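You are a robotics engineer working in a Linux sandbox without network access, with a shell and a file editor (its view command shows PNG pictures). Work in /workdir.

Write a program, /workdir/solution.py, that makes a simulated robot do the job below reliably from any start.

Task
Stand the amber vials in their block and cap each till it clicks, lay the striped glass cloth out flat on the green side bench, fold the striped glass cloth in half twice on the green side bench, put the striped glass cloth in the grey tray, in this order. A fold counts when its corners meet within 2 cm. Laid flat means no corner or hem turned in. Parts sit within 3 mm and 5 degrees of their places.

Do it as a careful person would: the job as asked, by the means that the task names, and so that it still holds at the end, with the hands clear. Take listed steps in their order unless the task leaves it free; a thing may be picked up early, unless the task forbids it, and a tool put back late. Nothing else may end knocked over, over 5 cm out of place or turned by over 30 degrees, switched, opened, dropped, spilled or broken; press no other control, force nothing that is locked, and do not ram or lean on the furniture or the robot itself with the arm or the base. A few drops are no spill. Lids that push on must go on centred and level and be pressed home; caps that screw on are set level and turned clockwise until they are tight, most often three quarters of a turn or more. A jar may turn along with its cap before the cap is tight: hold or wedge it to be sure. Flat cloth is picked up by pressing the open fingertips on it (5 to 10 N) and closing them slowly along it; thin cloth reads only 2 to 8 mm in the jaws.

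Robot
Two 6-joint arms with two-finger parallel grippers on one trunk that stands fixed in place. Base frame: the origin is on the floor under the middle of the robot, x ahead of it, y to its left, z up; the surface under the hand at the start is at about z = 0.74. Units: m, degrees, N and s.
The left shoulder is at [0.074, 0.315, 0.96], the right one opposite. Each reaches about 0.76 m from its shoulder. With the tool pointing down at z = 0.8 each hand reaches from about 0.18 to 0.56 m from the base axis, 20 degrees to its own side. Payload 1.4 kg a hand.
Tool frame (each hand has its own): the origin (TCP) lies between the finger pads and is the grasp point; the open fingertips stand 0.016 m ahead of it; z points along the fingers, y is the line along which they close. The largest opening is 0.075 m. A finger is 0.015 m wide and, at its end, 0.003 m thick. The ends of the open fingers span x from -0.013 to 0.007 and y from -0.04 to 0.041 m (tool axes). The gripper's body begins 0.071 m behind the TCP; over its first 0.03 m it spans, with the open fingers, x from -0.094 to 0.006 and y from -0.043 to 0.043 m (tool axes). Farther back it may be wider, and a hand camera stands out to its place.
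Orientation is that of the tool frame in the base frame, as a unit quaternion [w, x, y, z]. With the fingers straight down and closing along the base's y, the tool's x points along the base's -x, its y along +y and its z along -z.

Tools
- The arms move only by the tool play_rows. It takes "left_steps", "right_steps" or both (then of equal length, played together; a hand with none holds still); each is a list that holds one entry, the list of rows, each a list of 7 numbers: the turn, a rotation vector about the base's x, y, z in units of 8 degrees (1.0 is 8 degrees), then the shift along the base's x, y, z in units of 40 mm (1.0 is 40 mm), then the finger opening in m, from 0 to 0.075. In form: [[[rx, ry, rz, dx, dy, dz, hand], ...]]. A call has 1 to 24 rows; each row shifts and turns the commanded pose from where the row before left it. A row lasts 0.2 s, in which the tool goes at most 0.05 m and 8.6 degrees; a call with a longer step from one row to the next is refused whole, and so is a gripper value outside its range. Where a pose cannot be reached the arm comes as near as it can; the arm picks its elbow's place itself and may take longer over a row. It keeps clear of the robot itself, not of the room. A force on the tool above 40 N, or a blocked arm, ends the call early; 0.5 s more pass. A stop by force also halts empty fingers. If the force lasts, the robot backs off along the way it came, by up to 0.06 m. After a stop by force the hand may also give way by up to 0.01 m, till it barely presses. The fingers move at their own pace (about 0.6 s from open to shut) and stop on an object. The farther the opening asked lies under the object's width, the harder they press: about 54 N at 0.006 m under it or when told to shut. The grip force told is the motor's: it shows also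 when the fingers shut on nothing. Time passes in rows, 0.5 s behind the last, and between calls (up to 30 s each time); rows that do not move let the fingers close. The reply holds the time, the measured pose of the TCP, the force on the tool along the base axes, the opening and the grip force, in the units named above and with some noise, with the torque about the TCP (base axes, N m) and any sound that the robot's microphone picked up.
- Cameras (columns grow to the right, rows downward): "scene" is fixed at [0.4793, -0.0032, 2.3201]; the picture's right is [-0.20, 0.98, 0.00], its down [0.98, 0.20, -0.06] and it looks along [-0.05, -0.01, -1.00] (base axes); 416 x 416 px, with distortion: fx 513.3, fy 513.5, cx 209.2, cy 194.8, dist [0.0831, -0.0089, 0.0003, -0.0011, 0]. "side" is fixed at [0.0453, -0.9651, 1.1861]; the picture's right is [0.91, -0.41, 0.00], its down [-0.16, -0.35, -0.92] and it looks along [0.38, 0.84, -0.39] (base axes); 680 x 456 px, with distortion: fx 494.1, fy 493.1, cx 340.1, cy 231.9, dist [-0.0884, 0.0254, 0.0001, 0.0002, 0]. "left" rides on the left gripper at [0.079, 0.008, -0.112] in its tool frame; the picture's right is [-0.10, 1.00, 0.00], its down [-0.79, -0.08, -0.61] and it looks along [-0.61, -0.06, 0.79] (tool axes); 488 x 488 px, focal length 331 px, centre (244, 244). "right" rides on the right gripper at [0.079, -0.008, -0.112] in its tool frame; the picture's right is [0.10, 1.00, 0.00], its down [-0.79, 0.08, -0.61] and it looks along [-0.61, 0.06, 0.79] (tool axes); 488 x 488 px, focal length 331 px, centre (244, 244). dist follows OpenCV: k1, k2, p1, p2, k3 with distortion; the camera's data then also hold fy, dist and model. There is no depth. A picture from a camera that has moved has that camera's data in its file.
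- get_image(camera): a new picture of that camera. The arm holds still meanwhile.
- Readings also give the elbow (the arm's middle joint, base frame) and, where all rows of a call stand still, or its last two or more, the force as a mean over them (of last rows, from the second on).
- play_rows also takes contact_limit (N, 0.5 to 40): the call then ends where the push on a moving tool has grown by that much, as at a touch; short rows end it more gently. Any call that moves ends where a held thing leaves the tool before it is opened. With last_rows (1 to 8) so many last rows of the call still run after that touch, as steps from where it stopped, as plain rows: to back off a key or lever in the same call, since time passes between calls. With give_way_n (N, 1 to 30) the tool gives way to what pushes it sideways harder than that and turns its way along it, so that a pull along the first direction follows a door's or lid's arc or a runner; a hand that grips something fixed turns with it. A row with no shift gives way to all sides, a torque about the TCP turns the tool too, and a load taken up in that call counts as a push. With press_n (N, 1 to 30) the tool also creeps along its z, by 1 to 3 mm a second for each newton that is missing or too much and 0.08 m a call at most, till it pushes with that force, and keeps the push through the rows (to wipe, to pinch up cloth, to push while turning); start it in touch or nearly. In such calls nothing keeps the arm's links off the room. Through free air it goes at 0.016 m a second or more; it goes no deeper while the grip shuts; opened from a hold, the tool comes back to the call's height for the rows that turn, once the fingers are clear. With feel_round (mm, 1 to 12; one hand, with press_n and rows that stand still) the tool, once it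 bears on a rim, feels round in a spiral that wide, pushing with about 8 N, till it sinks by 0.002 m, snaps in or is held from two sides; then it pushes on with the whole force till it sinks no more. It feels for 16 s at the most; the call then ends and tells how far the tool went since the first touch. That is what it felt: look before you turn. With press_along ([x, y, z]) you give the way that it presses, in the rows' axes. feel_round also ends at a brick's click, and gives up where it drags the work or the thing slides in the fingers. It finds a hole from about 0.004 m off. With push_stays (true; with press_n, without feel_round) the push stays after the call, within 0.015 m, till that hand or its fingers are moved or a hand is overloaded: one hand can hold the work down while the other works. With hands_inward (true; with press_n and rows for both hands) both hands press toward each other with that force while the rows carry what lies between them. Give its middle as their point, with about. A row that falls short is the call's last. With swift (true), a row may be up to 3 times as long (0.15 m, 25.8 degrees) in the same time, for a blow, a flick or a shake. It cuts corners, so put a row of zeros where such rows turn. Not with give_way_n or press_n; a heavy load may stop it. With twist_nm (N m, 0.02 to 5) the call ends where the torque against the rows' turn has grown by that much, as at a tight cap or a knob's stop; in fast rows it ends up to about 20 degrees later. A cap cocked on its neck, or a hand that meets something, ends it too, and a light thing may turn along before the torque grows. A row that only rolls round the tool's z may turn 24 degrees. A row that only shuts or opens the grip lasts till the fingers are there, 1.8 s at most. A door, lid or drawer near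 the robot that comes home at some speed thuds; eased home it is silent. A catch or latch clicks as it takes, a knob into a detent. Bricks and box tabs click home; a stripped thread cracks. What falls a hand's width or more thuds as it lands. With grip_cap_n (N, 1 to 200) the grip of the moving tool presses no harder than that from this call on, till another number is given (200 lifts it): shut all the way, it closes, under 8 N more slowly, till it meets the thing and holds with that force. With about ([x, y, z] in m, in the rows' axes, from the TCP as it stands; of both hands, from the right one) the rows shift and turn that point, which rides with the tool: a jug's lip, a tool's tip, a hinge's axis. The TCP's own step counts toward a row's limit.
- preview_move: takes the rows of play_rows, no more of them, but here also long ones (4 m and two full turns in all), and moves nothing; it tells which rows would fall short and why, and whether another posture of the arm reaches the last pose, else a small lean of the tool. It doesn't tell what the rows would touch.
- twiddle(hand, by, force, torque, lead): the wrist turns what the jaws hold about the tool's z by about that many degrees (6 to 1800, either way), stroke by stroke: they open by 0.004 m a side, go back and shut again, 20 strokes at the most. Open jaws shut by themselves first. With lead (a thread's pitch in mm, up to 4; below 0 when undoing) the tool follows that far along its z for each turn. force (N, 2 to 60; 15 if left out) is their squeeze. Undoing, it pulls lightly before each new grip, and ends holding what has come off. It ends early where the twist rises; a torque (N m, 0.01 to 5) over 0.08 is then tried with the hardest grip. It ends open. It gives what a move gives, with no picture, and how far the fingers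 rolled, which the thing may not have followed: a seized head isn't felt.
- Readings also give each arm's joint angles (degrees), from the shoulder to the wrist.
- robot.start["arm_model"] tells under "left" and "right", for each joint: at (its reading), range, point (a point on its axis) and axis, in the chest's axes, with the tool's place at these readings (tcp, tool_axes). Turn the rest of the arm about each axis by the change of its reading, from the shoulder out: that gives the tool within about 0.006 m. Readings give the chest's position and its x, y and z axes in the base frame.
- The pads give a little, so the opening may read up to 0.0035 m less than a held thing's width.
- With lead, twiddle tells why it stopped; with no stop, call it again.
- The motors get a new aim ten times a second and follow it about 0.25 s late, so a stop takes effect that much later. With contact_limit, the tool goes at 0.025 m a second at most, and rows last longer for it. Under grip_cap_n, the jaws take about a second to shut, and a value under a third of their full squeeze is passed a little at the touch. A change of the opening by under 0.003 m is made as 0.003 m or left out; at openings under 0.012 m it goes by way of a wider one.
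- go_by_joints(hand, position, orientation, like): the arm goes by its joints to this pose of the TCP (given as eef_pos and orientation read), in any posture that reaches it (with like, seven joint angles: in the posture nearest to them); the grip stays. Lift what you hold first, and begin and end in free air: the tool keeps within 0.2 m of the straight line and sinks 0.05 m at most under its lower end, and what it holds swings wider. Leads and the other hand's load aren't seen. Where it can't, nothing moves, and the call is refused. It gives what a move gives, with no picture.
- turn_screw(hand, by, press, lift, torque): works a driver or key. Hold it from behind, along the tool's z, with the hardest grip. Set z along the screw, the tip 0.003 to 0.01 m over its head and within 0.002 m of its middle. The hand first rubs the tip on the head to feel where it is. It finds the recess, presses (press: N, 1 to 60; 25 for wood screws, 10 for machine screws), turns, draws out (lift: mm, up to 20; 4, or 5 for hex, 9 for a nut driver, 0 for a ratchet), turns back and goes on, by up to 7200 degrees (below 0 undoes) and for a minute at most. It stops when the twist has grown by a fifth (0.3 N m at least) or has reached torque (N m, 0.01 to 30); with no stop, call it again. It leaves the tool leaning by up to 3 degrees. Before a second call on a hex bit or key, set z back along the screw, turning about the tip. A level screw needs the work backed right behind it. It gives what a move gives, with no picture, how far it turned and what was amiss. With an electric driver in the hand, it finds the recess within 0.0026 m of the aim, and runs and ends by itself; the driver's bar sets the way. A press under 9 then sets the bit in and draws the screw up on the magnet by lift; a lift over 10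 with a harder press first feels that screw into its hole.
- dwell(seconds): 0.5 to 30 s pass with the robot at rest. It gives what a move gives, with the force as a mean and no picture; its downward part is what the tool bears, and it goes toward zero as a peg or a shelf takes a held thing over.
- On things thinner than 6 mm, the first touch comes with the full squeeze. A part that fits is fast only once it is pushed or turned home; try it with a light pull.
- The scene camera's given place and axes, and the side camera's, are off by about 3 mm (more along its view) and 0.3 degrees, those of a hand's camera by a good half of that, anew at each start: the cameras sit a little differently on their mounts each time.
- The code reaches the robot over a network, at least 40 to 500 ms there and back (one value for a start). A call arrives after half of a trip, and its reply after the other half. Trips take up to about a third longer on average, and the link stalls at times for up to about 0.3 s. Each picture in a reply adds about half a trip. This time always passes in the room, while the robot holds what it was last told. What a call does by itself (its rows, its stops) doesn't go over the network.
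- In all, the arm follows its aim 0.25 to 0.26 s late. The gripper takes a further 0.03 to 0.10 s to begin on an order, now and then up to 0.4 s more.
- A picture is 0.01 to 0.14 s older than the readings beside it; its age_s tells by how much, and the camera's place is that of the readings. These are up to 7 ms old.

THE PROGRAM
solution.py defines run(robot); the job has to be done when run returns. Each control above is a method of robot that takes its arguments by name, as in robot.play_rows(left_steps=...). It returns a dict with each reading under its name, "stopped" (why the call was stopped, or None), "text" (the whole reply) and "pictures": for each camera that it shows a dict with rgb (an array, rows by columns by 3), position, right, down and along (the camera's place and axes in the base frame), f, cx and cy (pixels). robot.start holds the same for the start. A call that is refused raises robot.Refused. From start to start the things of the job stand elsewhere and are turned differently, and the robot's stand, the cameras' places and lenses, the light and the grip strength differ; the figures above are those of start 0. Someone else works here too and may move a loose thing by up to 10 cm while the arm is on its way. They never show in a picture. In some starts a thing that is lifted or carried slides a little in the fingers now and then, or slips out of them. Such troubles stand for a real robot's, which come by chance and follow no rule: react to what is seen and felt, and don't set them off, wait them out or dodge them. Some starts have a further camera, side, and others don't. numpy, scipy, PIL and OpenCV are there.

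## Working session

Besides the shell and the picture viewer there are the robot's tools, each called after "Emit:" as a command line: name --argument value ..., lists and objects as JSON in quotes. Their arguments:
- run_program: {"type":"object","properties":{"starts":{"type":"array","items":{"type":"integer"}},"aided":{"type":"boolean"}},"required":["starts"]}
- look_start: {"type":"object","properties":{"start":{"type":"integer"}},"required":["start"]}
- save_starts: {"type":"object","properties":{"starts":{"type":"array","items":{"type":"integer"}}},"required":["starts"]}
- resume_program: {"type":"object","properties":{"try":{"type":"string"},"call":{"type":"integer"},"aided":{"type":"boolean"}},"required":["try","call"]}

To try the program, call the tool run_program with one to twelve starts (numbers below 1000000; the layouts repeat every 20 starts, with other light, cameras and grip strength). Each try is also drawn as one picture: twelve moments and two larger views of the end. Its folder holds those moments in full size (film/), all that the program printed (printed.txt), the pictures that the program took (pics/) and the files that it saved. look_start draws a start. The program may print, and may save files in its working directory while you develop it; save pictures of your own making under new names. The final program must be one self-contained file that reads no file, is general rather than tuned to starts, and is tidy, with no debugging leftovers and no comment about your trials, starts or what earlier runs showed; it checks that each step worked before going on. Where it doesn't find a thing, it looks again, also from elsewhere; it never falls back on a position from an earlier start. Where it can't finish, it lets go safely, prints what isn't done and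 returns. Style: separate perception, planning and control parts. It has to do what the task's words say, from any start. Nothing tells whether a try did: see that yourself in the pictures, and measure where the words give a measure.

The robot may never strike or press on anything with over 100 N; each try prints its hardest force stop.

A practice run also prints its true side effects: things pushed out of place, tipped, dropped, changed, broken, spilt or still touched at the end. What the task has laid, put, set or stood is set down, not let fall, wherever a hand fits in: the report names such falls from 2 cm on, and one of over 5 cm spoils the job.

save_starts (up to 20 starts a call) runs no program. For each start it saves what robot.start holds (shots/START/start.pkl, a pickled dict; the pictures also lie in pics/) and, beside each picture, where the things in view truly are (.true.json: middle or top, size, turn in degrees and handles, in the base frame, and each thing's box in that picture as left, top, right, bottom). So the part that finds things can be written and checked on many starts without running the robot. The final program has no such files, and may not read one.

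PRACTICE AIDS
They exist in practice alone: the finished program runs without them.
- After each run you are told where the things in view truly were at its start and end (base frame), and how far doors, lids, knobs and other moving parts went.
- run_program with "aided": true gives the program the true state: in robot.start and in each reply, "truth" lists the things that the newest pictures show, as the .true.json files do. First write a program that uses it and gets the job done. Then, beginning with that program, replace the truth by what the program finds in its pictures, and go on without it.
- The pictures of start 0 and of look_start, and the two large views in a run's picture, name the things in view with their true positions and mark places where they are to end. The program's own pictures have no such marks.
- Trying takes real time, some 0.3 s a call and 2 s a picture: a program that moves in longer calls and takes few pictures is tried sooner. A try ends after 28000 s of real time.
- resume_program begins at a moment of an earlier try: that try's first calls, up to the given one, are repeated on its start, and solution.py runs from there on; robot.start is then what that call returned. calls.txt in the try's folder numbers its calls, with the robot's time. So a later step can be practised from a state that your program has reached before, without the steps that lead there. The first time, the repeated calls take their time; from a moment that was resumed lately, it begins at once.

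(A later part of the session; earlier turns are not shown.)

```bash
cd /workdir && cat src/e_ucloth.py; cat dev/e12.py dev/x_cloth.py dev/x_log.py
```

```text
# =====================================================================================================
# The job: the tray and the cloth
# =====================================================================================================

AHEAD, LEFT = vec(1, 0, 0), vec(0, 1, 0)
TRAY_FLOOR = BENCH_Z + 0.004
OPT = dict(mid=0.05, lean=45, second=0.07, stow=0)


class TrayWork:
    """Slides the tray aside where the cloth needs the room, and back again."""

    def __init__(self, place, tips):
        self.place, self.tips, self.arms, self.model = place, tips, place.arms, place.models["right"]
        self.tray, self.home = place.survey.tray, None

    def rim(self, pose=None):
        return self.tray.placed(rectangle(TRAY_SIZE, TRAY_TOP, 0.01, 0.006)[0], None if pose is None else (*pose, 0))

    def find(self):
        """Looks where the tray stands now."""
        tray, before = self.tray, self.tray.pose
        for turn in (0, 30, -30):
            pose = gaze(self.model, at_height(before, TRAY_TOP), 0.46, turn, 0, 130)
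            if pose is None:
                continue
            self.tips.go({"right": pose})
            view = self.arms.picture("right")
            for start in (before, None):
                tray.pose = find_box(view, TRAY_SIZE, TRAY_TOP - 0.01, range(-45, 46, 5))[1] if start is None else start
                if tray.pose is not None and tray.follow(view, (14, 8, 4, 2)) > 0.5:
                    note("tray", tray.pose, "%.2f" % tray.agreement(view), turn, start is None)
                    return
        tray.pose = before
        raise Trouble("the tray was not found")

    def slide(self, goal):
        """Holds the tray's left wall and leads it along the bench to the pose."""
        arms, start = self.arms, self.tray.pose
        wall = vec(0, TRAY_SIZE[1] / 2 - 0.003, BENCH_Z + 0.012)
        for tilt in range(0, 46, 5):
            poses = [(self.tray.placed(wall, (*pose, 0)) - R @ TIP, R) for pose in np.linspace(start, goal, 5)
                     for R in [tool_axes(np.degrees(pose[2]), tilt)]]
            if min(self.model.margin(p + z * UP, R) for p, R in poses for z in (0, 0.05)) > 3:
                break
        else:
            raise Trouble("the tray is out of reach")
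        self.tips.go({"right": (poses[0][0] + 0.035 * UP, poses[0][1])}, 0.03)
        arms.settle("right", within=0.002)
        stopped = arms.move("right", *poses[0], speed=0.04)
        if not stopped and arms.pose("right")[0][2] < poses[0][0][2] + 0.008:
            arms.send({"right": [(*arms.told["right"], opening) for opening in (0.02, 0.012, 0.006, 0)]})
            note("  rim", arms.opening("right"))
            if arms.opening("right") > 0.0005:
                arms.through([{"right": pose} for pose in poses[1:]], speed=0.06)
            arms.relax("right")
            arms.hold({"right": 0.025}, rows=2)
        arms.move("right", *moved(self.model, arms.goal["right"], 0.05 * UP), speed=0.08)
        self.tray.pose = vec(*goal)

    def bring(self, goal):
        for _ in range(4):
            if norm((self.tray.pose - goal) / (0.015, 0.012, 0.08)) < 1:
                return
            self.slide(goal)
            self.find()
        raise Trouble("the tray could not be moved")

    def clear(self, limit):
        """Gets the tray to the right of this y."""
        self.find()
        if self.rim()[:, 1].max() > limit + 0.012:
            self.home = self.tray.pose if self.home is None else self.home
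            y = max(limit - TRAY_SIZE[1] / 2, self.place.survey.ends[0] + TRAY_SIZE[1] / 2)
            self.bring(vec(self.tray.pose[0], min(y, self.tray.pose[1]), 0))

    def put_back(self):
        self.find()
        if self.home is not None:
            self.bring(self.home)


class ClothWork:
    """Spreads the cloth, folds it twice and puts it in the tray."""

    def __init__(self, place):
        self.place, self.arms, self.survey, self.models = place, place.arms, place.survey, place.models
        self.tips = Fingertips(self.arms)
        self.tray = TrayWork(place, self.tips)
        self.near, self.tries = max(self.survey.bench.pose[0] + 0.025, 0.26), 0
        self.lie = {hand: 0.0 for hand in HANDS}

    def gap(self):
        """The y of the tray's and of the block's side of the free stretch of bench."""
        return self.tray.rim()[:, 1].max(), self.survey.block.placed(rectangle(BLOCK_SIZE, 0, 1.0, 0)[0])[:, 1].min()

    def middle(self):
        right, left = self.gap()
        slack = max((left - right - CLOTH_LENGTH) / 2 - 0.05, 0)
        return (left + right) / 2 + float(np.clip(-(left + right) / 2, -slack, slack))

    def spot(self, ahead, left=0.0, height=0.0):
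        """A point measured from the middle of the near edge of the cloth's place."""
        return vec(self.near + ahead, self.middle() + left, BENCH_Z + height)

    def room(self):
        posts = [(x, y, 0.026, BLOCK_TOP + 0.04) for x, y, _ in self.survey.block.placed(hole_centres())]
        return Room(posts + [(x, y, 0.004, TRAY_TOP) for x, y, _ in self.tray.rim()], self.survey)

    def nearer_hand(self, point):
        return min(HANDS, key=lambda hand: self.models[hand].distance(point))

    def views(self, targets, distance=0.42):
        """Pictures from above of {hand: point}."""
        poses = {h: gaze(self.models[h], p, distance, -self.models[h].radial(p), 0, 110) for h, p in targets.items()}
        poses = {hand: pose for hand, pose in poses.items() if pose is not None}
        if poses:
            self.tips.go(poses)
        return [self.arms.picture(hand) for hand in poses]

    def look(self, **options):
        """Maps the cloth, looking on where its outline runs out of sight or where it is not found."""
        views = [view for ahead in (0.07, 0.26) for view in self.views({h: self.spot(ahead, 0.17 * SIDE[h]) for h in HANDS})]
        elsewhere = [self.spot(0.15, -0.45), self.spot(0.15, 0.45), self.spot(0.42)]
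        for _ in range(4):
            seen = ClothMap(views, self.survey, **options)
            unseen = seen.unseen_rim() if seen.found() else []
            if seen.found() and len(unseen) < 8 or not seen.found() and not elsewhere:
                break
            target = unseen[len(unseen) // 2] if seen.found() else elsewhere.pop(0)
            hand = self.nearer_hand(target)
            self.tips.park(other(hand))
            views += self.views({hand: target})
        show(seen, "look")
        if not seen.found():
            raise Trouble("the cloth was not found")
        return seen, views

    def pinch_place(self, hand, point, outward, **options):
        """Plans a pinch that closes across the outward direction, and notes how the cloth will lie in the hand."""
        place = plan_pinch(self.models[hand], self.room(), point, outward, **options)[1]
        if place is None:
            raise Trouble("the cloth is out of reach")
        self.lie[hand] = outward - place[3]
        return place

    def holding(self, hand, point, outward):
        """The place at which the held part of the cloth points as nearly this way as the wrist allows."""
        radial = self.models[hand].radial(point)
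        return vec(*point, radial + np.clip(wrap(outward - self.lie[hand] - radial), -100, 100), 0)

    def grab_tip(self, hand, seen, tip, depth=0.028, wide=0.05):
        inward = seen.inward(tip)
        place = self.pinch_place(hand, tip + depth * inward, bearing(-inward))
        show(seen, "tip", place)
        self.tips.grab({hand: place}, wide)

    def grab_heap(self, seen):
        """Pinches the crumpled cloth where it sticks out. Tells with which hand."""
        options = []
        for rank, tip in enumerate(seen.tips()[:5]):
            point, hand = tip + 0.03 * seen.inward(tip), self.nearer_hand(tip)
            options.append((plan_pinch(self.models[hand], self.room(), point, bearing(-seen.inward(tip)))[0] + 0.5 * rank, rank, hand))
        _, rank, hand = sorted(options)[self.tries % min(len(options), 3)]
        self.tries += 1
        self.tips.park(other(hand))
        self.grab_tip(hand, seen, seen.tips()[rank], 0.03, 0.06)
        return hand

    def grab_tail(self, holder):
        """Hangs the cloth from one hand and lays its lower part out, so that the other can pinch the lowest corner."""
        tips, side, taker = self.tips, SIDE[holder], other(holder)
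        low, high = (-0.15, -0.02) if holder == "left" else (-0.12, 0.15)
        start, way = self.spot(0.21, float(np.clip(-self.middle(), low, high))), direction(130 * side)
        heading, top, lower = self.models[holder].radial(start), 0.57, 0.0
        tips.park(taker)
        for _ in range(3):
            foot = start + 0.3 * way
            path = start + top * UP, start + (top - lower) * UP, foot + (top - 0.3 - lower) * UP
            tips.carry(tips.raised([holder], 0.27), *[{holder: vec(*p, heading, 0)} for p in path])
            seen = ClothMap(self.views({taker: start + 0.04 * way}, 0.36), self.survey)
            length = (foot - seen.extreme(-way)) @ way if seen.found() else 0.0
            note("  tail %.3f" % length)
            if length > 0.17:
                self.grab_tip(taker, seen, seen.extreme(-way))
                return
            show(seen, "short")
            tips.park(taker)
            lower = min(lower + 0.28 - max(length, 0.1), 0.24)
        raise Trouble("the cloth's lowest corner was not found")

    def pair(self, centre, apart, outward):
        """Places for both hands on either side of the centre, with the left one's cloth pointing outward this way."""
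        return {h: self.holding(h, centre + SIDE[h] * apart / 2 * LEFT, SIDE[h] * outward) for h in HANDS}

    def stretch(self, centre, apart, most, outward):
        """Lifts the cloth with both hands and parts them until it is taut. Tells how far apart they then are."""
        tips = self.tips
        tips.carry(tips.raised(HANDS, 0.2), self.pair(centre, apart, outward))
        while True:
            got = norm(tips.tip("left") - tips.tip("right"))
            if got < apart - 0.014 or apart > most:
                break
            apart += 0.025
            tips.carry(self.pair(centre, apart, outward))
        note("  taut %.3f %.3f" % (apart, got)); truth("taut")
        tips.carry(self.pair(centre, got, outward))
        return got

    def lay_pair(self, ends, way, hang, **options):
        paths = {h: plan_lay(end[:3], way, hang, end[3], **options) for h, end in ends.items()}
        self.tips.carry({h: paths[h][0] for h in HANDS}, speed=0.12)
        self.arms.hold({h: 0.0 for h in HANDS}, rows=4)
        self.tips.carry(*[{h: paths[h][k] for h in HANDS} for k in (1, 2)], speed=0.12)

    def untangle(self, seen):
        """Gets from any heap to the two ends of a diagonal, from there to a long edge, and lays the cloth by that."""
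        tips, holder = self.tips, self.grab_heap(seen)
        for _ in range(3):
            self.grab_tail(holder)
            apart = self.stretch(self.spot(0.17, -0.02, 0.32), 0.3, 0.6, 70)
            if apart > 0.495:
                break
            tips.release(holder)
            holder = other(holder)
        else:
            raise Trouble("the cloth's diagonal was not found")
        taker = self.nearer_hand(self.spot(0.2))
        tips.carry(self.pair(self.spot(0.3, -0.02, 0.3), apart, 70), self.pair(self.spot(0.0, -0.02, 0.07), apart - 0.02, 70), speed=0.12)
        tips.release(taker)
        seen = ClothMap(self.views({taker: self.spot(0.2, 0.1 * SIDE[taker])}), self.survey)
        if not seen.found():
            raise Trouble("the cloth was not found")
        self.grab_tip(taker, seen, seen.extreme(direction(28 * SIDE[taker])), wide=0.045)
        apart = self.stretch(self.spot(0.1, 0, 0.36), 0.3, 0.5, 45)
        if not 0.37 < apart < 0.48:
            raise Trouble("the hands did not get a long edge")
        self.lay_pair(self.pair(self.spot(CLOTH_WIDTH - 0.015), apart, 45), AHEAD, CLOTH_WIDTH - 0.01, drag=0.02)
        tips.release(*HANDS)

    def relay(self, quad, from_near):
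        """Lifts the open cloth by its two near or its two far corners, and lays it again."""
        numbers, outward, end, way = ((0, 1), 135, 0.02, -AHEAD) if from_near else ((3, 2), 45, CLOTH_WIDTH - 0.015, AHEAD)
        places = {h: self.pinch_place(h, quad.inside(number, 0.019), SIDE[h] * outward) for h, number in zip(HANDS, numbers)}
        self.tips.grab(places, 0.04)
        apart = self.stretch(self.spot(0.17, 0, 0.36), min(norm((places["left"] - places["right"])[:2]) - 0.03, 0.38), 0.5, outward)
        self.lay_pair(self.pair(self.spot(end), apart, outward), way, CLOTH_WIDTH - 0.01, drag=0.02)
        self.tips.release(*HANDS)

    def fold_lengthwise(self, quad):
        """Lifts the flat cloth by the ends of its long middle line and lays it down doubled."""
        tips, wide = self.tips, OPT["mid"]
        places = {h: self.pinch_place(h, quad.midline(h, 0.022), bearing(-SIDE[h] * quad.left), slack=30) for h in HANDS}
        tips.hover(places, wide)
        for hand in HANDS:
            close = ClothMap([self.arms.picture(hand, border=3)], self.survey, cell=0.001, around=places[hand])
            better = close.stripe_near(places[hand][:3] - SIDE[hand] * 0.015 * quad.left, quad.ahead, quad.hem_side())
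            note("  stripe", hand, None if better is None else round(better * 1e3, 1))
            places[hand][:3] += (better or 0.0) * quad.ahead
        self.arms.through([tips.over(places, 0.012)], speed=0.05)
        self.arms.settle(*HANDS, within=0.0015)
        tips.pinch(places, wide)
        apart, hang = norm((places["left"] - places["right"])[:2]), CLOTH_WIDTH / 2 - wide / 2
        tips.carry({h: places[h] + (0, 0, hang + 0.03, 0, 0) for h in HANDS}, speed=0.1)
        truth("hanging")
        self.lay_pair(self.pair(vec(max(self.near + 0.05, 0.35), self.middle(), BENCH_Z), apart, -90), -AHEAD, hang, lean=OPT["lean"])
        tips.release(*HANDS)

    def lay_single(self, hand, options, hang, **how):
        """Lays what hangs from one hand by the first of the options (end, way, heading) that the arm can follow."""
        paths = (plan_lay(end, way, hang, heading, **how) for end, way, heading in options)
        path = next((path for path in paths if reachable(self.models[hand], path)), None)
        if path is None:
            raise Trouble("the cloth's place is out of reach")
        note("  lay", path[0], path[-1])
        self.tips.carry({hand: path[0] + (0, 0, 0.035, 0, 0)}, {hand: path[0]}, speed=0.1)
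        self.arms.hold({hand: 0.0}, rows=5)
        truth("hanging", hand)
        self.tips.carry(*[{hand: place} for place in path[1:]], speed=0.1)
        truth("laid", hand)
        self.tips.release(hand)

    def fold_across(self, quad):
        """Lifts both layers of the strip by its middle and lays it down doubled again."""
        tips, wide, hand = self.tips, OPT["second"], self.nearer_hand(quad.centre)
        point = np.mean([quad.seen.span(quad.centre + depth * quad.ahead, quad.left) for depth in (0, 0.025, 0.05)], axis=(0, 1))
        point -= ((point - quad.centre) @ quad.ahead - 0.005) * quad.ahead
        place, hang = vec(*point, bearing(quad.ahead), 0), CLOTH_LENGTH / 2 - wide / 2
        tips.park(other(hand))
        tips.hover({hand: place}, wide)
        self.arms.settle(hand)
        truth("middle %s" % np.round(point * 1e3))
        tips.pinch({hand: place}, wide)
        tips.carry({hand: place + (0, 0, hang + 0.05, 0, 0)}, speed=0.1)
        beside = self.tray.rim(self.tray.home)[:, 1].max() + 0.15
        end = vec(max(self.near + 0.03, 0.33), max(beside, -0.1 if hand == "right" else 0.0), BENCH_Z)
        self.lay_single(hand, [(end, -AHEAD, -90 * SIDE[hand])], hang, lean=OPT["lean"])

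    def stow(self, quad):
        """Takes the folded cloth by its last crease and lays it in the tray."""
        tips, tray, crease = self.tips, self.survey.tray, quad.seen.span(quad.centre, quad.ahead)[0]
        depth, wide, turn = [(0.012, 0.05, 90), (0.022, 0.07, 90), (0.02, 0.065, 0), (0.045, 0.075, 90)][OPT["stow"]]
        place, hang = vec(*(crease + depth * quad.ahead), bearing(quad.ahead) + turn, 0), CLOTH_LENGTH / 2 - 0.025
        tips.park("left")
        tips.grab({"right": place}, wide)
        tips.carry({"right": place + vec(*(0.1 * quad.ahead + (hang + 0.06) * UP), 0, 0)}, speed=0.1)
        yaw = float(np.degrees(tray.pose[2]))
        options = [(tray.placed((0.1 * way, 0, TRAY_FLOOR)), way * direction(yaw), yaw + heading)
                   for way in (-1, 1) for heading in (turn, -turn)]
        self.lay_single("right", options, hang, lean=35 if turn else 0, drag=0.0)

    def let_go(self):
        """After a step that did not work: lowers what is held onto the bench and frees the hands."""
        arms, tips = self.arms, self.tips
        holders = [hand for hand in HANDS if tips.holds(hand)]
        try:
            if holders and max(tips.tip(hand)[2] for hand in holders) > BENCH_Z + 0.05:
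                places = self.pair(self.spot(0.1, 0, 0.03), 0.3 if len(holders) > 1 else 0.1, 45)
                tips.carry(*[{h: places[h] + (0, 0, height, 0, 0) for h in holders} for height in (0.25, 0)])
        except Trouble:
            pass
        low = [hand for hand in HANDS if arms.jaws[hand] == 0 or tips.tip(hand)[2] < BENCH_Z + 0.05]
        if low:
            tips.release(*low)
exec(open('/workdir/dev/x_cloth.py').read())
def go(R):
    W=workplace(R); C=ClothWork(W); k=START//20
    OPT.update(mid=(.05,.04,.06)[k%3],second=(.07,.06)[k%2],stow=k%4,lean=(45,45,30)[k%3]); note(OPT)
    C.tray.clear(C.gap()[1]-CLOTH_LENGTH-.075); note('gap',C.gap(),C.middle())
    folded=-1; near=True; passes=0
    while W.arms.reading['t']<620:
        try:
            seen,views=C.look(); q=Quad(seen)
            note('Q %.2f'%seen.area,np.round(q.sides*1e3),np.round(q.angles),'%.0f %.0f'%(q.bulge*1e3,q.dent*1e3),q.is_open(),q.is_flat(),len(views))
            if q.is_flat() or q.is_open() and passes>=3 and seen.area>.9: C.fold_lengthwise(q); folded=1
            elif folded==1 and .4<seen.area<.6: C.fold_across(q); folded=2
            elif folded==2 and seen.area<.35:
                C.tray.put_back(); C.stow(q); break
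            elif q.is_open(): passes+=1; C.relay(q,near); near=not near
            else: near=True; C.untangle(ClothMap(views,W.survey,strict=True))
        except Trouble as t:
            note('TROUBLE',t); C.let_go()
    C.tips.park('left'); V=C.views({'right':at_height(W.survey.tray.pose,.744)},.36); show(ClothMap(V,W.survey,.748,with_tray=True),'end'); truth('end','right')
import os
START=int(os.getcwd().split('start')[-1].split('_')[0]); VAR=START//20
def ticket():
    for k in range(999):
        try: os.mkdir('/workdir/dev/tickets/%d'%k); note('ticket',k); return k
        except FileExistsError: pass
def workplace(R,src=None):
    if src is None or R.start['t']<0.5:
        W=Workplace(R); W.calibrate(); S=W.survey
        C=dict(start=R.log[0][2],errors={h:W.models[h].errors for h in HANDS},marks=[m.pose for m in (S.bench,S.block,S.tray)],ends=S.ends)
    else:
        C=pickle.load(open('/workdir/runs/%s_start%d/cal.pkl'%(src,START),'rb')); R.start=C['start']; W=Workplace(R); S=W.survey=Survey(W.models); S.ends=C['ends']
        for m,p in zip((S.bench,S.block,S.tray),C['marks']): m.put(p)
        A=W.arms; A.reading=R.dwell(seconds=.5)
        for h in HANDS: W.models[h].errors[:]=C['errors'][h]; A.jaws[h]=A.opening(h) if A.opening(h)>.01 else 0.0
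        A.relax(*HANDS)
    pickle.dump(C,open('cal.pkl','wb')); return W
class X:
    def __init__(s,R,src=None):
        s.R=R; s.W=W=workplace(R,src); s.A=W.arms; s.F=Fingertips(s.A); s.M=W.models
        s.near=W.survey.bench.pose[0]
        t=W.survey.tray.placed(rectangle(TRAY_SIZE,0,.005,0)[0]); s.y0=t[t[:,0]<s.near+.38,1].max(); s.y1=W.survey.block.pose[1]-.086
        s.yc=s.y0+.265; s.xn=max(s.near+.03,.25)
        if min(s.A.jaws.values())>0: s.home()
    def home(s,*hands):
        s.F.carry({h:vec(*(s.M[h].base+.25*direction(25*np.sign(s.M[h].base[1]))[:2]),.93,0) for h in hands or HANDS},speed=.22,jaws=OPEN)
    def corners(s,tag='',cams=()):
        s.R.get_image(camera='scene'); c=s.R.thing('cloth'); C=np.array(c[0]['own_corners'])
        note(tag,'#',s.R.n,'t',s.A.reading['t'],str(np.round(C*1e3).astype(int).tolist()).replace(' ',''),c[0]['lies_open'],'top',c[0]['top_z'],[s.A.opening(h) for h in HANDS])
        for k in cams:
            if k in s.R.start['pictures']: s.snap(k,tag)
        return C
    def snap(s,k,tag):
        cv2.imwrite('s%03d_%s_%s.png'%(s.R.n,tag,k),s.R.get_image(camera=k)['pictures'][k]['rgb'][:,:,::-1])
    def overview(s,tag):
        s.A.through([{h:gaze(s.M[h],vec(s.xn+.14,s.yc,.74),.45,0,20,125) for h in HANDS}],speed=.22); s.A.hold({h:OPEN for h in HANDS})
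        V=[s.A.picture(h) for h in HANDS]; C=s.corners(tag)
        plan=Plan((s.near-.03,s.yc-.33),(s.near+.47,s.yc+.33),.0012); acc=0; wt=0
        for v in V:
            px=plan.pixels(v,.742).astype(np.float32); w=cv2.remap(cv2.distanceTransform(np.pad(v.clear,1).astype(np.uint8),cv2.DIST_L2,3)[1:-1,1:-1],px[...,0],px[...,1],cv2.INTER_LINEAR)[...,None]**2+1e-6
            acc=acc+w*cv2.remap(v.rgb[:,:,::-1].copy(),px[...,0],px[...,1],cv2.INTER_CUBIC); wt=wt+w
        im=(acc/wt).astype(np.uint8)
        for k,p in enumerate(C):
            i,j=plan.index(p).astype(int); cv2.circle(im,(int(j),int(i)),4,(0,255,255),1)
        cv2.imwrite('o%03d_%s.png'%(s.R.n,tag),im); return C
    def both(s,x,z,w,y=None,hd=None):
        y=s.yc if y is None else y
        return {h:vec(x,y+k*w/2,z,s.F.heading[h] if hd is None else hd[h]) for h,k in (('left',1),('right',-1))}
    def stretch(s,x,z,w,most):
        while w<most:
            w+=.02; s.F.carry(s.both(x,z,w)); sep=s.F.tip('left')[1]-s.F.tip('right')[1]
            if sep<w-.014: break
        note('  taut',w,sep); s.F.carry(s.both(x,z,sep+.002)); return sep+.002
    def tail(s,h):
        k=1 if h=='left' else -1; p=s.F.place(h); x=s.xn+.17; hd=0
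        s.F.carry({h:vec(x,s.yc+k*.0,1.0,hd)},{h:vec(x,s.yc-k*.05,1.3,hd)},speed=.2)
        s.F.carry({h:vec(x,s.yc+k*.12,1.12,hd)},{h:vec(x,s.yc+k*.26,1.0,hd)},speed=.15)
    def unpinch(s,places,wide,press=4):
        A=s.A; poses={h:pinch_pose(s.M[h],p[:3]+.02*UP,p[3]) for h,p in places.items()}
        s.F.carry({h:p+(0,0,.015,0) for h,p in places.items()},speed=.08)
        A.through([{h:(p-.021*UP,R) for h,(p,R) in poses.items()}],speed=.04)
        A.push({h:-(press-np.clip(A.force(h)[2],0,press))*UP for h in places},rows=2)
        A.send({h:[(*A.told[h],o) for o in np.r_[np.linspace(0,wide,7)[1:],wide]] for h in places})
        A.through([poses],speed=.06)
def inward(c,i,d=0.02):
    return at_height(c[i]+d*unit(at_height(c[(i+1)%4]-c[i],0))+d*unit(at_height(c[(i-1)%4]-c[i],0)),.74)


import pickle, time, json
np.set_printoptions(precision=4, suppress=True, linewidth=160)
_LOG=open('note.txt','w')
def note(*a):
    print(*a,file=_LOG); _LOG.flush()
class Log:
    def __init__(s,robot):
        s.r=robot; s.Refused=robot.Refused; s.start=robot.start; s.log=[('start',{},s.slim(robot.start))]; s.n=0; s.truth=robot.start.get('truth'); s.t0=time.time()
    def slim(s,r):
        r=dict(r); r['pictures']={c:{k:v for k,v in p.items() if k!='rgb'} for c,p in r.get('pictures',{}).items()}; return r
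    def __getattr__(s,n):
        def f(**k):
            t=time.time()
            r=getattr(s.r,n)(**k); r['real']=time.time()-t; s.log.append((n,k,s.slim(r))); s.n+=1
            if r.get('truth'): s.truth=r['truth']
            ex={a:b for a,b in r.items() if not (a.startswith(('left_','right_','chest','stopped in')) or 'allow a turn' in a or a in('text','t','truth','pictures','real','taken')) and b is not None}
            if ex: note('   #%d t=%s %s'%(s.n,r.get('t'),n),ex)
            return r
        return f
    def save(s):
        pickle.dump(s.log,open('log.pkl','wb')); note('real time',time.time()-s.t0)
    def thing(s,name): return [t for t in s.truth if name in t['name']]
_DBG=[]; _R=[]
def dbg(view,things,name,mark=None):
    im=view.rgb[:,:,::-1].copy(); im[view.clear==0]=im[view.clear==0]*0.7+(40,0,0); k=2
    im=cv2.resize(im,None,fx=k,fy=k,interpolation=cv2.INTER_CUBIC); px=[]
    for K,f,a in things: px+=list(view.project(f+K.outline(view.position-f-0.5*K.height*a,a)[0]))
    if mark is not None: px+=list(view.project(mark.outline(view)[1]))
    for q in px: cv2.circle(im,tuple(int(round(v)) for v in np.clip((q+0.5)*k-0.5,-99,1999)),1,(0,255,255),-1)
    cv2.imwrite('d%03d_%s.png'%(_R[0].n,name),im[60:620,200:760])
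def truth_near(p):
    t=[t for t in (_R[0].truth or []) if 'centre' in t]
    if not t: return ''
    t=sorted(t,key=lambda t:norm(np.array(t['centre'])-p))[:2]
    return [(a['name'][:7],np.round((np.array(a['centre'])-p)*1e3).astype(int).tolist()[:2],a.get('foot_top_z'),a.get('tilt')) for a in t if norm((np.array(a['centre'])-p)[:2])<0.02]
def run(robot):
    R=Log(robot); _R.append(R)
    try: go(R)
    except Exception:
        import traceback; note(traceback.format_exc()); print(traceback.format_exc()[-300:])
    finally: R.save()
def cloth_truth():
    c=_R[0].thing('cloth') if _R[0].truth else []
    return (np.array(c[0]['own_corners']),c[0]) if c else (None,None)
def tell(tag):
    C,c=cloth_truth()
    if C is None: return note('T',tag,'#',_R[0].n)
    d=lambda i,j:int(norm(C[i]-C[j])*1e3)
    note('T',tag,'#',_R[0].n,'t',_R[0].log[-1][2].get('t'),str(np.round(C*1e3).astype(int).tolist()).replace(' ',''),c['lies_open'],'top',c['top_z'],'d01,32,03,12,02,13',d(0,1),d(3,2),d(0,3),d(1,2),d(0,2),d(1,3))
def truth(tag,cam='side'):
    R=_R[0]
    if not R.truth: return
    for k in {cam,'side'}:
        if k in R.start['pictures']: cv2.imwrite('s%03d_%s_%s.png'%(R.n,tag.split()[0],k),R.get_image(camera=k)['pictures'][k]['rgb'][:,:,::-1])
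    if 'side' not in R.start['pictures']: R.get_image(camera='scene')
    tell(tag)
def show(m,tag,place=None):
    im=np.dstack([m.cover*200*(m.red<.25)]*2+[m.cover*200]).astype(np.uint8); im[~m.known]=(90,40,0); im[m.known&(m.cover<.1)]=(40,70,40)
    im=cv2.resize(im,None,fx=2,fy=2,interpolation=cv2.INTER_NEAREST); f=lambda P:tuple(((m.plan.index(P)[::-1]+.5)*2).astype(int).tolist())
    C,c=cloth_truth()
    for p in ([] if C is None else C): cv2.circle(im,f(p),3,(0,255,255),-1)
    if place is not None: cv2.line(im,f(place[:3]+.025*direction(place[3]+90)),f(place[:3]-.025*direction(place[3]+90)),(255,0,255),2)
    j=f(m.cells.mean(0))[0] if len(m.cells) else 600; cv2.imwrite('m%03d_%s.png'%(_R[0].n,tag),im[:500,max(j-310,0):j+310]); tell(tag)
```

```bash
cd /workdir && cat src/e_job.py
```

```text
# =====================================================================================================
# The job: getting to know the bench
# =====================================================================================================

CRUISE = BENCH_Z + 0.085


class Workplace:
    """The arms, and what is known of the bench."""

    def __init__(self, robot):
        self.arms = Arms(robot)
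        self.models, self.survey, self.fixed_views = self.arms.model, None, []
        self.fixed_cameras = [name for name in ("scene", "side") if name in robot.start["pictures"]]

    def look(self, poses):
        poses = {hand: pose for hand, pose in poses.items() if pose is not None}
        if poses:
            self.arms.through([poses], speed=0.22)
        return [self.arms.picture(hand) for hand in poses]

    def lookouts(self, outward=45, heading=45):
        return {hand: lookout(self.models[hand], outward, heading) for hand in HANDS}

    def find_landmarks(self, survey):
        views = self.fixed_views = [self.arms.picture(name) for name in self.fixed_cameras]
        for edge in map(find_bench_edge, views):
            if survey.bench.pose is None and edge is not None:
                survey.bench.put((edge, 0.0, 0.0))
        for mark, shape in ((survey.block, (BLOCK_SIZE, BLOCK_TOP, range(-30, 31, 10))),
                            (survey.tray, (TRAY_SIZE, TRAY_TOP - 0.01, range(-45, 46, 5)))):
            (score, pose), view = max(((find_box(view, *shape), view) for view in views), key=lambda match: match[0][0])
            if mark.pose is None and score > 0.6:
                mark.put(pose)
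                mark.follow(view, (3, 2))
                mark.put(mark.pose)

    def take_survey(self):
        """Finds the landmarks, and the arms' errors from pictures of them. Tells whether all pictures agree."""
        survey = Survey(self.models)
        for outward, heading in ((45, 45), (0, 0), (-25, -35), (80, 80)):
            if outward < 80 or len(survey.landmarks()) < 3:
                survey.views += self.look(self.lookouts(outward, heading))
            if len(survey.landmarks()) < 3:
                self.find_landmarks(survey)
        if len(survey.landmarks()) < 3:
            return False
        block, tray, close = at_height(survey.block.pose, BLOCK_TOP), at_height(survey.tray.pose, TRAY_TOP), []
        for turn, tilt, distance in ((0, -8, 0.26), (50, 5, 0.25), (0, 30, 0.28), (-50, 5, 0.25), (0, 5, 0.33)):
            close += self.look({"left": gaze(self.models["left"], block, distance, turn, tilt),
                                "right": gaze(self.models["right"], tray, distance + 0.13, -turn, tilt, 140)})
        survey.views += close
        for hand in HANDS:
            self.models[hand].errors[:] = ArmModel.USUAL
            survey.tips[hand] = find_fingertips(survey.views_of(hand))
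            survey.align_wrist(hand)
        survey.adjust((18, 14, 10, 10, 6, 4, 3))
        survey.ends = find_bench_ends(survey.views + self.fixed_views, survey.bench.pose[0])
        self.survey, self.arms.goal = survey, {hand: self.arms.pose(hand) for hand in HANDS}
        shares = [(survey.block if view.model is self.models["left"] else survey.tray).agreement(view) for view in close]
        note("survey", np.round(shares, 2), survey.block.pose, survey.tray.pose, survey.bench.pose[0], survey.ends)
        return min(shares) > 0.3

    def calibrate(self):
        if not any(self.take_survey() for _ in range(3)) and self.survey is None:
            raise Trouble("the bench, the block or the tray was not found")
        self.arms.through([{"right": self.lookouts()["right"]}])


# =====================================================================================================
# The job: vials and caps
# =====================================================================================================

HOLE_FLOOR, CAP_OVERLAP = BLOCK_TOP - 0.016, 0.010
HOLES = range(4)


class VialWork:
    """Stands the vials in the block and caps them."""

    def __init__(self, place):
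        self.arms, self.survey, self.block = place.arms, place.survey, place.survey.block
        self.hand, self.model, self.parts = "left", place.models["left"], Parts(place.survey)
        self.filled, self.unclicked, self.held = {VIAL: set(), CAP: set()}, set(), None
        self.heap = heap_posts(self.survey.views + place.fixed_views, self.survey)
        for view in self.survey.views:
            self.parts.notice(view)

    def seat(self, kind, number):
        """Where the foot of a part is to end."""
        z = HOLE_FLOOR + (VIAL.height - CAP_OVERLAP if kind is CAP else 0.0)
        return self.block.placed(at_height(hole_centres()[number], z))

    def room(self, but=None):
        slab = self.block.placed([(x, y, 0) for x in np.linspace(-0.019, 0.019, 4) for y in np.linspace(-0.079, 0.079, 14)])
        posts = [(x, y, 0.009, BLOCK_TOP) for x, y, _ in slab] + self.heap + self.parts.posts(but)
        posts += [(x, y, 0.008, TRAY_TOP) for x, y, _ in self.survey.tray.placed(rectangle(TRAY_SIZE, 0, 0.02, 0)[0])]
        posts += [(*self.seat(kind, number)[:2], kind.radius, self.seat(kind, number)[2] + kind.height)
                  for kind, numbers in self.filled.items() for number in numbers if number != but]
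        return Room(posts, self.survey)

    def across(self):
        return float(np.degrees(self.block.pose[2]))

    def travel(self, p, R, jaws=None, grip=None):
        """Goes up, over and down to a pose, high enough for the hand and what it holds."""
        arms, hand = self.arms, self.hand
        (start, axes), cloud = arms.goal[hand], hand_cloud(self.model, OPEN)
        cloud = cloud if grip is None else np.vstack([cloud, grip.foot])
        height = CRUISE - min((cloud @ R[2]).min(), (cloud @ axes[2]).min())
        jaws = arms.jaws[hand] if jaws is None else jaws
        stations = [(at_height(start, height), axes)] if start[2] < height - 0.002 else []
        stations += [(at_height(p, max(p[2], height)), R, jaws)] + ([(p, R, jaws)] if p[2] < height else [])
        if arms.through([{hand: station} for station in stations], speed=0.18):
            raise Trouble("the hand was stopped on its way")
        if grip is not None and arms.opening(hand) < 0.01:
            raise Trouble("the %s was lost" % grip.kind.name)

    def look_at(self, target, distance=0.33, turn=0.0, grip=None):
        pose = gaze(self.model, target, distance, turn, 10)
        if pose is not None:
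            self.travel(*pose, OPEN if grip is None else None, grip)
        return self.arms.picture(self.hand)

    def hunt(self):
        """Looks round the block until all parts that are still wanted are known."""
        wanted = {kind: len(HOLES) - len(numbers) for kind, numbers in self.filled.items()}
        if all(len(self.parts.of(kind)) >= count for kind, count in wanted.items()):
            return
        scene, centre = self.arms.picture("scene"), at_height(self.block.pose, BENCH_Z)
        hints = [foot for kind in wanted for foot in self.parts.search(scene, kind)]
        places = [centre + (x, y, 0) for x, y in ((0.2, 0.15), (0.2, -0.15), (0, -0.3), (-0.1, -0.1), (-0.1, 0.12), (0.05, 0.28))]
        for number, target in enumerate(hints + places):
            if all(len(self.parts.of(kind)) >= count for kind, count in wanted.items()):
                return
            if number >= len(hints) or all(norm(target - part.foot) > 0.025 for part in self.parts.items):
                self.parts.notice(self.look_at(target))

    def track_block(self, view):
        """Follows the block in a hand camera's picture. Tells whether it is still about where it was."""
        before, clear = (self.block.pose, self.block.rise), view.clear.copy()
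        for number in self.filled[VIAL]:
            view.hide(VIAL.hull(self.seat(VIAL, number) + 0.004 * UP), 5)
        share, view.clear = self.block.follow(view, (8, 5, 3, 2), rise=0.001), clear
        note("  block", (self.block.pose - before[0]) * 1e3, "rise %.1f" % (self.block.rise * 1e3), "%.2f" % share)
        if share <= 0.55:
            self.block.pose, self.block.rise = before
        return share > 0.55

    def find_block(self, grip=None):
        """Looks for the block afresh."""
        before = self.block.pose
        for turn in (0, 45, -45):
            view = self.look_at(at_height(self.block.pose, BLOCK_TOP), 0.36, turn, grip)
            score, pose = find_box(view, BLOCK_SIZE, BLOCK_TOP, np.degrees(before[2]) + np.arange(-80, 91, 5))
            self.block.pose = pose if score > 0.5 else before
            if self.track_block(view):
                return
        self.block.pose = before
        raise Trouble("the block was not found")

    def take(self, part, grip, heading):
        arms, hand, kind = self.arms, self.hand, part.kind
        note("take", kind.name, part.foot, "tilt %d heading %d" % (grip.tilt, heading))
        planned = part.foot
        self.travel(*grip.pose(part.foot + (CRUISE - BENCH_Z - grip.kind.height / 2) * UP, heading), OPEN)
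        view = arms.picture(hand, border=4)
        if part not in self.parts.notice(view):
            self.parts.items = [other for other in self.parts.items if other is not part]
            dbg(view, [(kind, part.foot, UP)], 'gone')
            raise Trouble("the %s is not where it was" % kind.name)
        if norm(part.foot - planned) > 0.008:
            raise Trouble("the %s has moved" % kind.name)
        p, R = grip.pose(part.foot, heading)
        arms.move(hand, p + (0.04 if kind is VIAL else 0.025) * UP, R, grip.wide, speed=0.1)
        arms.settle(hand, within=0.002)
        stopped = arms.move(hand, p + 0.004 * UP, speed=0.05)
        view = arms.picture(hand, border=2)
        foot, _, share = kind.fit(view, at_height(part.foot, BENCH_Z), spread=(0.004, 0.004, 0.0007, 0.001), reaches=(10, 6, 3, 2))
        note("  low", (part.foot - planned) * 1e3, (foot - part.foot) * 1e3, "%.2f" % share, truth_near(foot))
        if stopped or share < 0.4 or arms.pose(hand)[0][2] > p[2] + 0.011:
            dbg(view, [(kind, foot, UP)], 'low')
            raise Trouble("the fingers did not get round the %s" % kind.name)
        arms.move(hand, *grip.pose(foot, heading), speed=0.03)
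        arms.settle(hand, within=0.0012)
        p, R = arms.pose(hand)
        arms.hold({hand: 2 * kind.radius - 0.008}, rows=2)
        arms.hold({hand: 0.0})
        self.parts.items.remove(part)
        if abs(arms.opening(hand) + 0.001 - 2 * kind.radius) > 0.003:
            raise Trouble("the fingers did not close on the %s" % kind.name)
        grip.foot, self.held = R.T @ (foot - p) * (1, 0, 1), grip

    def let_go(self, grip):
        self.arms.relax(self.hand)
        self.arms.hold({self.hand: grip.loose}, rows=2)
        self.held = None
        self.arms.shift(self.hand, (0.03 if grip.kind is VIAL else 0.02) * UP, speed=0.05)

    def set_aside(self, grip):
        """Stands the held part on a free spot of the bench."""
        spot = free_spot(self.model, grip, self.room())
        if spot is None:
            raise Trouble("there is no room for the " + grip.kind.name)
        foot, heading = spot
        note("aside", foot, heading)
        self.travel(*grip.pose(foot + 0.02 * UP, heading), grip=grip)
        grip.see(self.arms.picture(self.hand, border=2))
        self.arms.move(self.hand, *grip.pose(foot + 0.006 * UP, heading), speed=0.04)
        self.arms.move(self.hand, *grip.pose(foot - 0.004 * UP, heading), speed=0.02)
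        self.let_go(grip)
        self.parts.items.append(Part(grip.kind, foot, 0.3))

    def fetch(self, kind, number):
        """Picks up the nearest loose part for this hole. One that takes a steep hand is first brought nearer."""
        self.hunt()
        if not self.parts.of(kind):
            raise Trouble("no %s was found" % kind.name)
        part = min(self.parts.of(kind), key=lambda part: self.model.distance(part.foot))
        room, seat = self.room(part), self.seat(kind, number)
        cost, grip, heading = plan_pick(self.model, kind, part.foot, room, seat, self.across())
        easy = plan_pick(self.model, kind, seat, self.room(number), None, None)[1]
        if grip is None or easy is not None and grip.tilt > max(20, easy.tilt + 10):
            cost, grip, heading = plan_pick(self.model, kind, part.foot, room, None, None)
            if grip is None:
                raise Trouble("a %s is out of reach" % kind.name)
            self.take(part, grip, heading)
            self.set_aside(grip)
            return None
        self.take(part, grip, heading)
        return grip

    def line_up(self, grip, number):
        """Brings the held part close over its seat. Gives the seat as it is seen from there, and the heading."""
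        arms, hand, kind = self.arms, self.hand, grip.kind
        seat, heights = self.seat(kind, number), [0.06, 0.024] if kind is VIAL else [0.042, 0.026]
        for attempt in range(7):
            cost, heading = grip.best_heading(self.model, seat, grip.loose, self.room(number), self.across())
            if cost > 9:
                break
            pose = grip.pose(seat + heights[0] * UP, heading)
            if len(heights) > 1:
                self.travel(*pose, grip=grip)
            elif arms.move(hand, *pose, speed=0.06) or arms.settle(hand):
                raise Trouble("the hand was stopped over the block")
            view = arms.picture(hand, border=2)
            if not grip.see(view):
                dbg(view, [(kind, *grip.placed(view.tool))], 'unseen')
                break
            found = self.track_block(view)
            dbg(view, [(kind, *grip.placed(view.tool))], 'up', self.block)
            if not found:
                self.find_block(grip)
                seat, heights = self.seat(kind, number), [0.06, heights[-1]]
                continue
            seat = self.seat(kind, number)
            if kind is CAP:
                foot, _, share = VIAL.fit(view, self.seat(VIAL, number), spread=(0.001, 0.001, 0.0005, 0.001), above=0.025)
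                note("  mouth", (foot - self.seat(VIAL, number)) * 1e3, "%.2f" % share)
                seat = at_height(foot, seat[2])
            foot, axis = grip.placed(view.tool)
            note("  miss", (foot - seat) * 1e3)
            if len(heights) == 1 and norm((foot - seat)[:2]) < 0.0012 + 0.0003 * attempt and axis[2] > np.cos(0.03):
                return seat, heading
            heights = heights[-1:]
        raise Trouble("the %s could not be lined up" % kind.name)

    def height(self, grip, seat):
        return grip.placed(self.arms.pose(self.hand))[0][2] - seat[2]

    def lower(self, grip, number, entered):
        """Lowers the held part till it is less than this high over its seat, feeling for the way in."""
        arms, hand = self.arms, self.hand
        for offset in (0.0, -0.0015, 0.0015):
            seat, heading = self.line_up(grip, number)
            seat = seat + offset * direction(heading)
            arms.move(hand, *grip.pose(seat + (entered - 0.004) * UP, heading), speed=0.02)
            note("  down %.1f" % (self.height(grip, seat) * 1e3))
            if self.height(grip, seat) < entered:
                arms.move(hand, *grip.pose(seat - 0.003 * UP, heading), speed=0.02)
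            if self.height(grip, seat) > 0.005 and arms.opening(hand) > 0.01:
                arms.feel_down(hand, 6)
            note("  IN %.1f" % (self.height(grip, seat) * 1e3))
            if arms.opening(hand) < 0.01:
                raise Trouble("the %s was lost" % grip.kind.name)
            if self.height(grip, seat) < 0.005:
                return
            arms.relax(hand)
            arms.shift(hand, 0.015 * UP, speed=0.04)
        raise Trouble("the %s did not go in" % grip.kind.name)

    def press_till_click(self, most):
        """Presses down harder and harder. Tells whether the cap clicked."""
        arms, hand = self.arms, self.hand
        z, force, clicked = arms.pose(hand)[0][2], 0.0, False
        while not clicked and force < most and arms.pose(hand)[0][2] > z - 0.008:
            stopped, force = arms.push({hand: -4.0 * UP}, rows=3), force + 4.0
            clicked = "snap" in arms.heard or "click" in arms.heard
            if stopped:
                return clicked
        note("  pressed", force, clicked, (arms.pose(hand)[0][2] - z) * 1e3, arms.force(hand))
        return clicked

    def thumb(self, number, heading, tilt):
        """Presses a cap home with the shut fingertips."""
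        arms, hand, R = self.arms, self.hand, tool_axes(heading, tilt)
        p = self.seat(CAP, number) + CAP.height * UP - R @ vec(0.005 * np.sign(tilt), 0, 0.016)
        arms.hold({hand: 0.006}, rows=3)
        arms.move(hand, p + 0.008 * UP, R, speed=0.04)
        arms.settle(hand)
        arms.move(hand, p - 0.001 * UP, R, speed=0.02)
        clicked = self.press_till_click(32)
        arms.relax(hand)
        arms.shift(hand, 0.02 * UP, speed=0.05)
        return clicked

    def place(self, kind, number):
        grip = self.fetch(kind, number)
        if grip is None:
            return
        self.lower(grip, number, 0.0125 if kind is VIAL else 0.0065)
        clicked = kind is VIAL or self.press_till_click(24)
        self.let_go(grip)
        self.filled[kind].add(number)
        if not clicked and not self.thumb(number, bearing(-self.arms.goal[self.hand][1][:, 0]), grip.tilt):
            self.unclicked.add(number)

    def recover(self):
        """After a step that did not work: stands what is held on the bench, and lifts the hand."""
        arms, hand = self.arms, self.hand
        if self.held is not None and arms.opening(hand) > 0.01:
            self.set_aside(self.held)
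        self.held = None
        arms.hold({hand: max(arms.jaws[hand], 0.04)}, rows=2)
        p, R = arms.pose(hand)
        arms.move(hand, at_height(p, max(p[2], CRUISE + 0.02)), R, speed=0.08)

    def inspect(self, kind):
        """Checks in pictures that the holes have this part; those that have not count as empty again."""
        missing = set(self.filled[kind])
        for turn in (0, 35, -35):
            self.find_block()
            centre = at_height(self.block.pose, BLOCK_TOP)
            view = self.look_at(centre, 0.24, self.across() - self.model.radial(centre) + turn)
            self.track_block(view)
            for number in sorted(missing):
                seat = self.seat(kind, number)
                foot, _, share = kind.fit(view, seat, spread=(0.001, 0.001, 0.002, 0.001), above=0.018 if kind is VIAL else -1.0)
                note("inspect", kind.name, number, (foot - seat) * 1e3, "%.2f" % share)
                if share > 0.5 and norm(foot - seat) < 0.0035:
                    missing.remove(number)
            if not missing:
                break
        self.filled[kind] -= missing

    def waiting(self, kind):
        return sorted((set(HOLES) if kind is VIAL else self.filled[VIAL]) - self.filled[kind])

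    def run(self):
        for kind in (VIAL, CAP):
            for _ in range(18):
                if not self.waiting(kind):
                    break
                try:
                    self.place(kind, self.waiting(kind)[0])
                    if not self.waiting(kind):
                        self.inspect(kind)
                except Trouble as trouble:
                    note("TROUBLE", trouble, self.arms.opening(self.hand))
                    dbg(self.arms.picture(self.hand), [], 'trouble')
                    self.recover()
```

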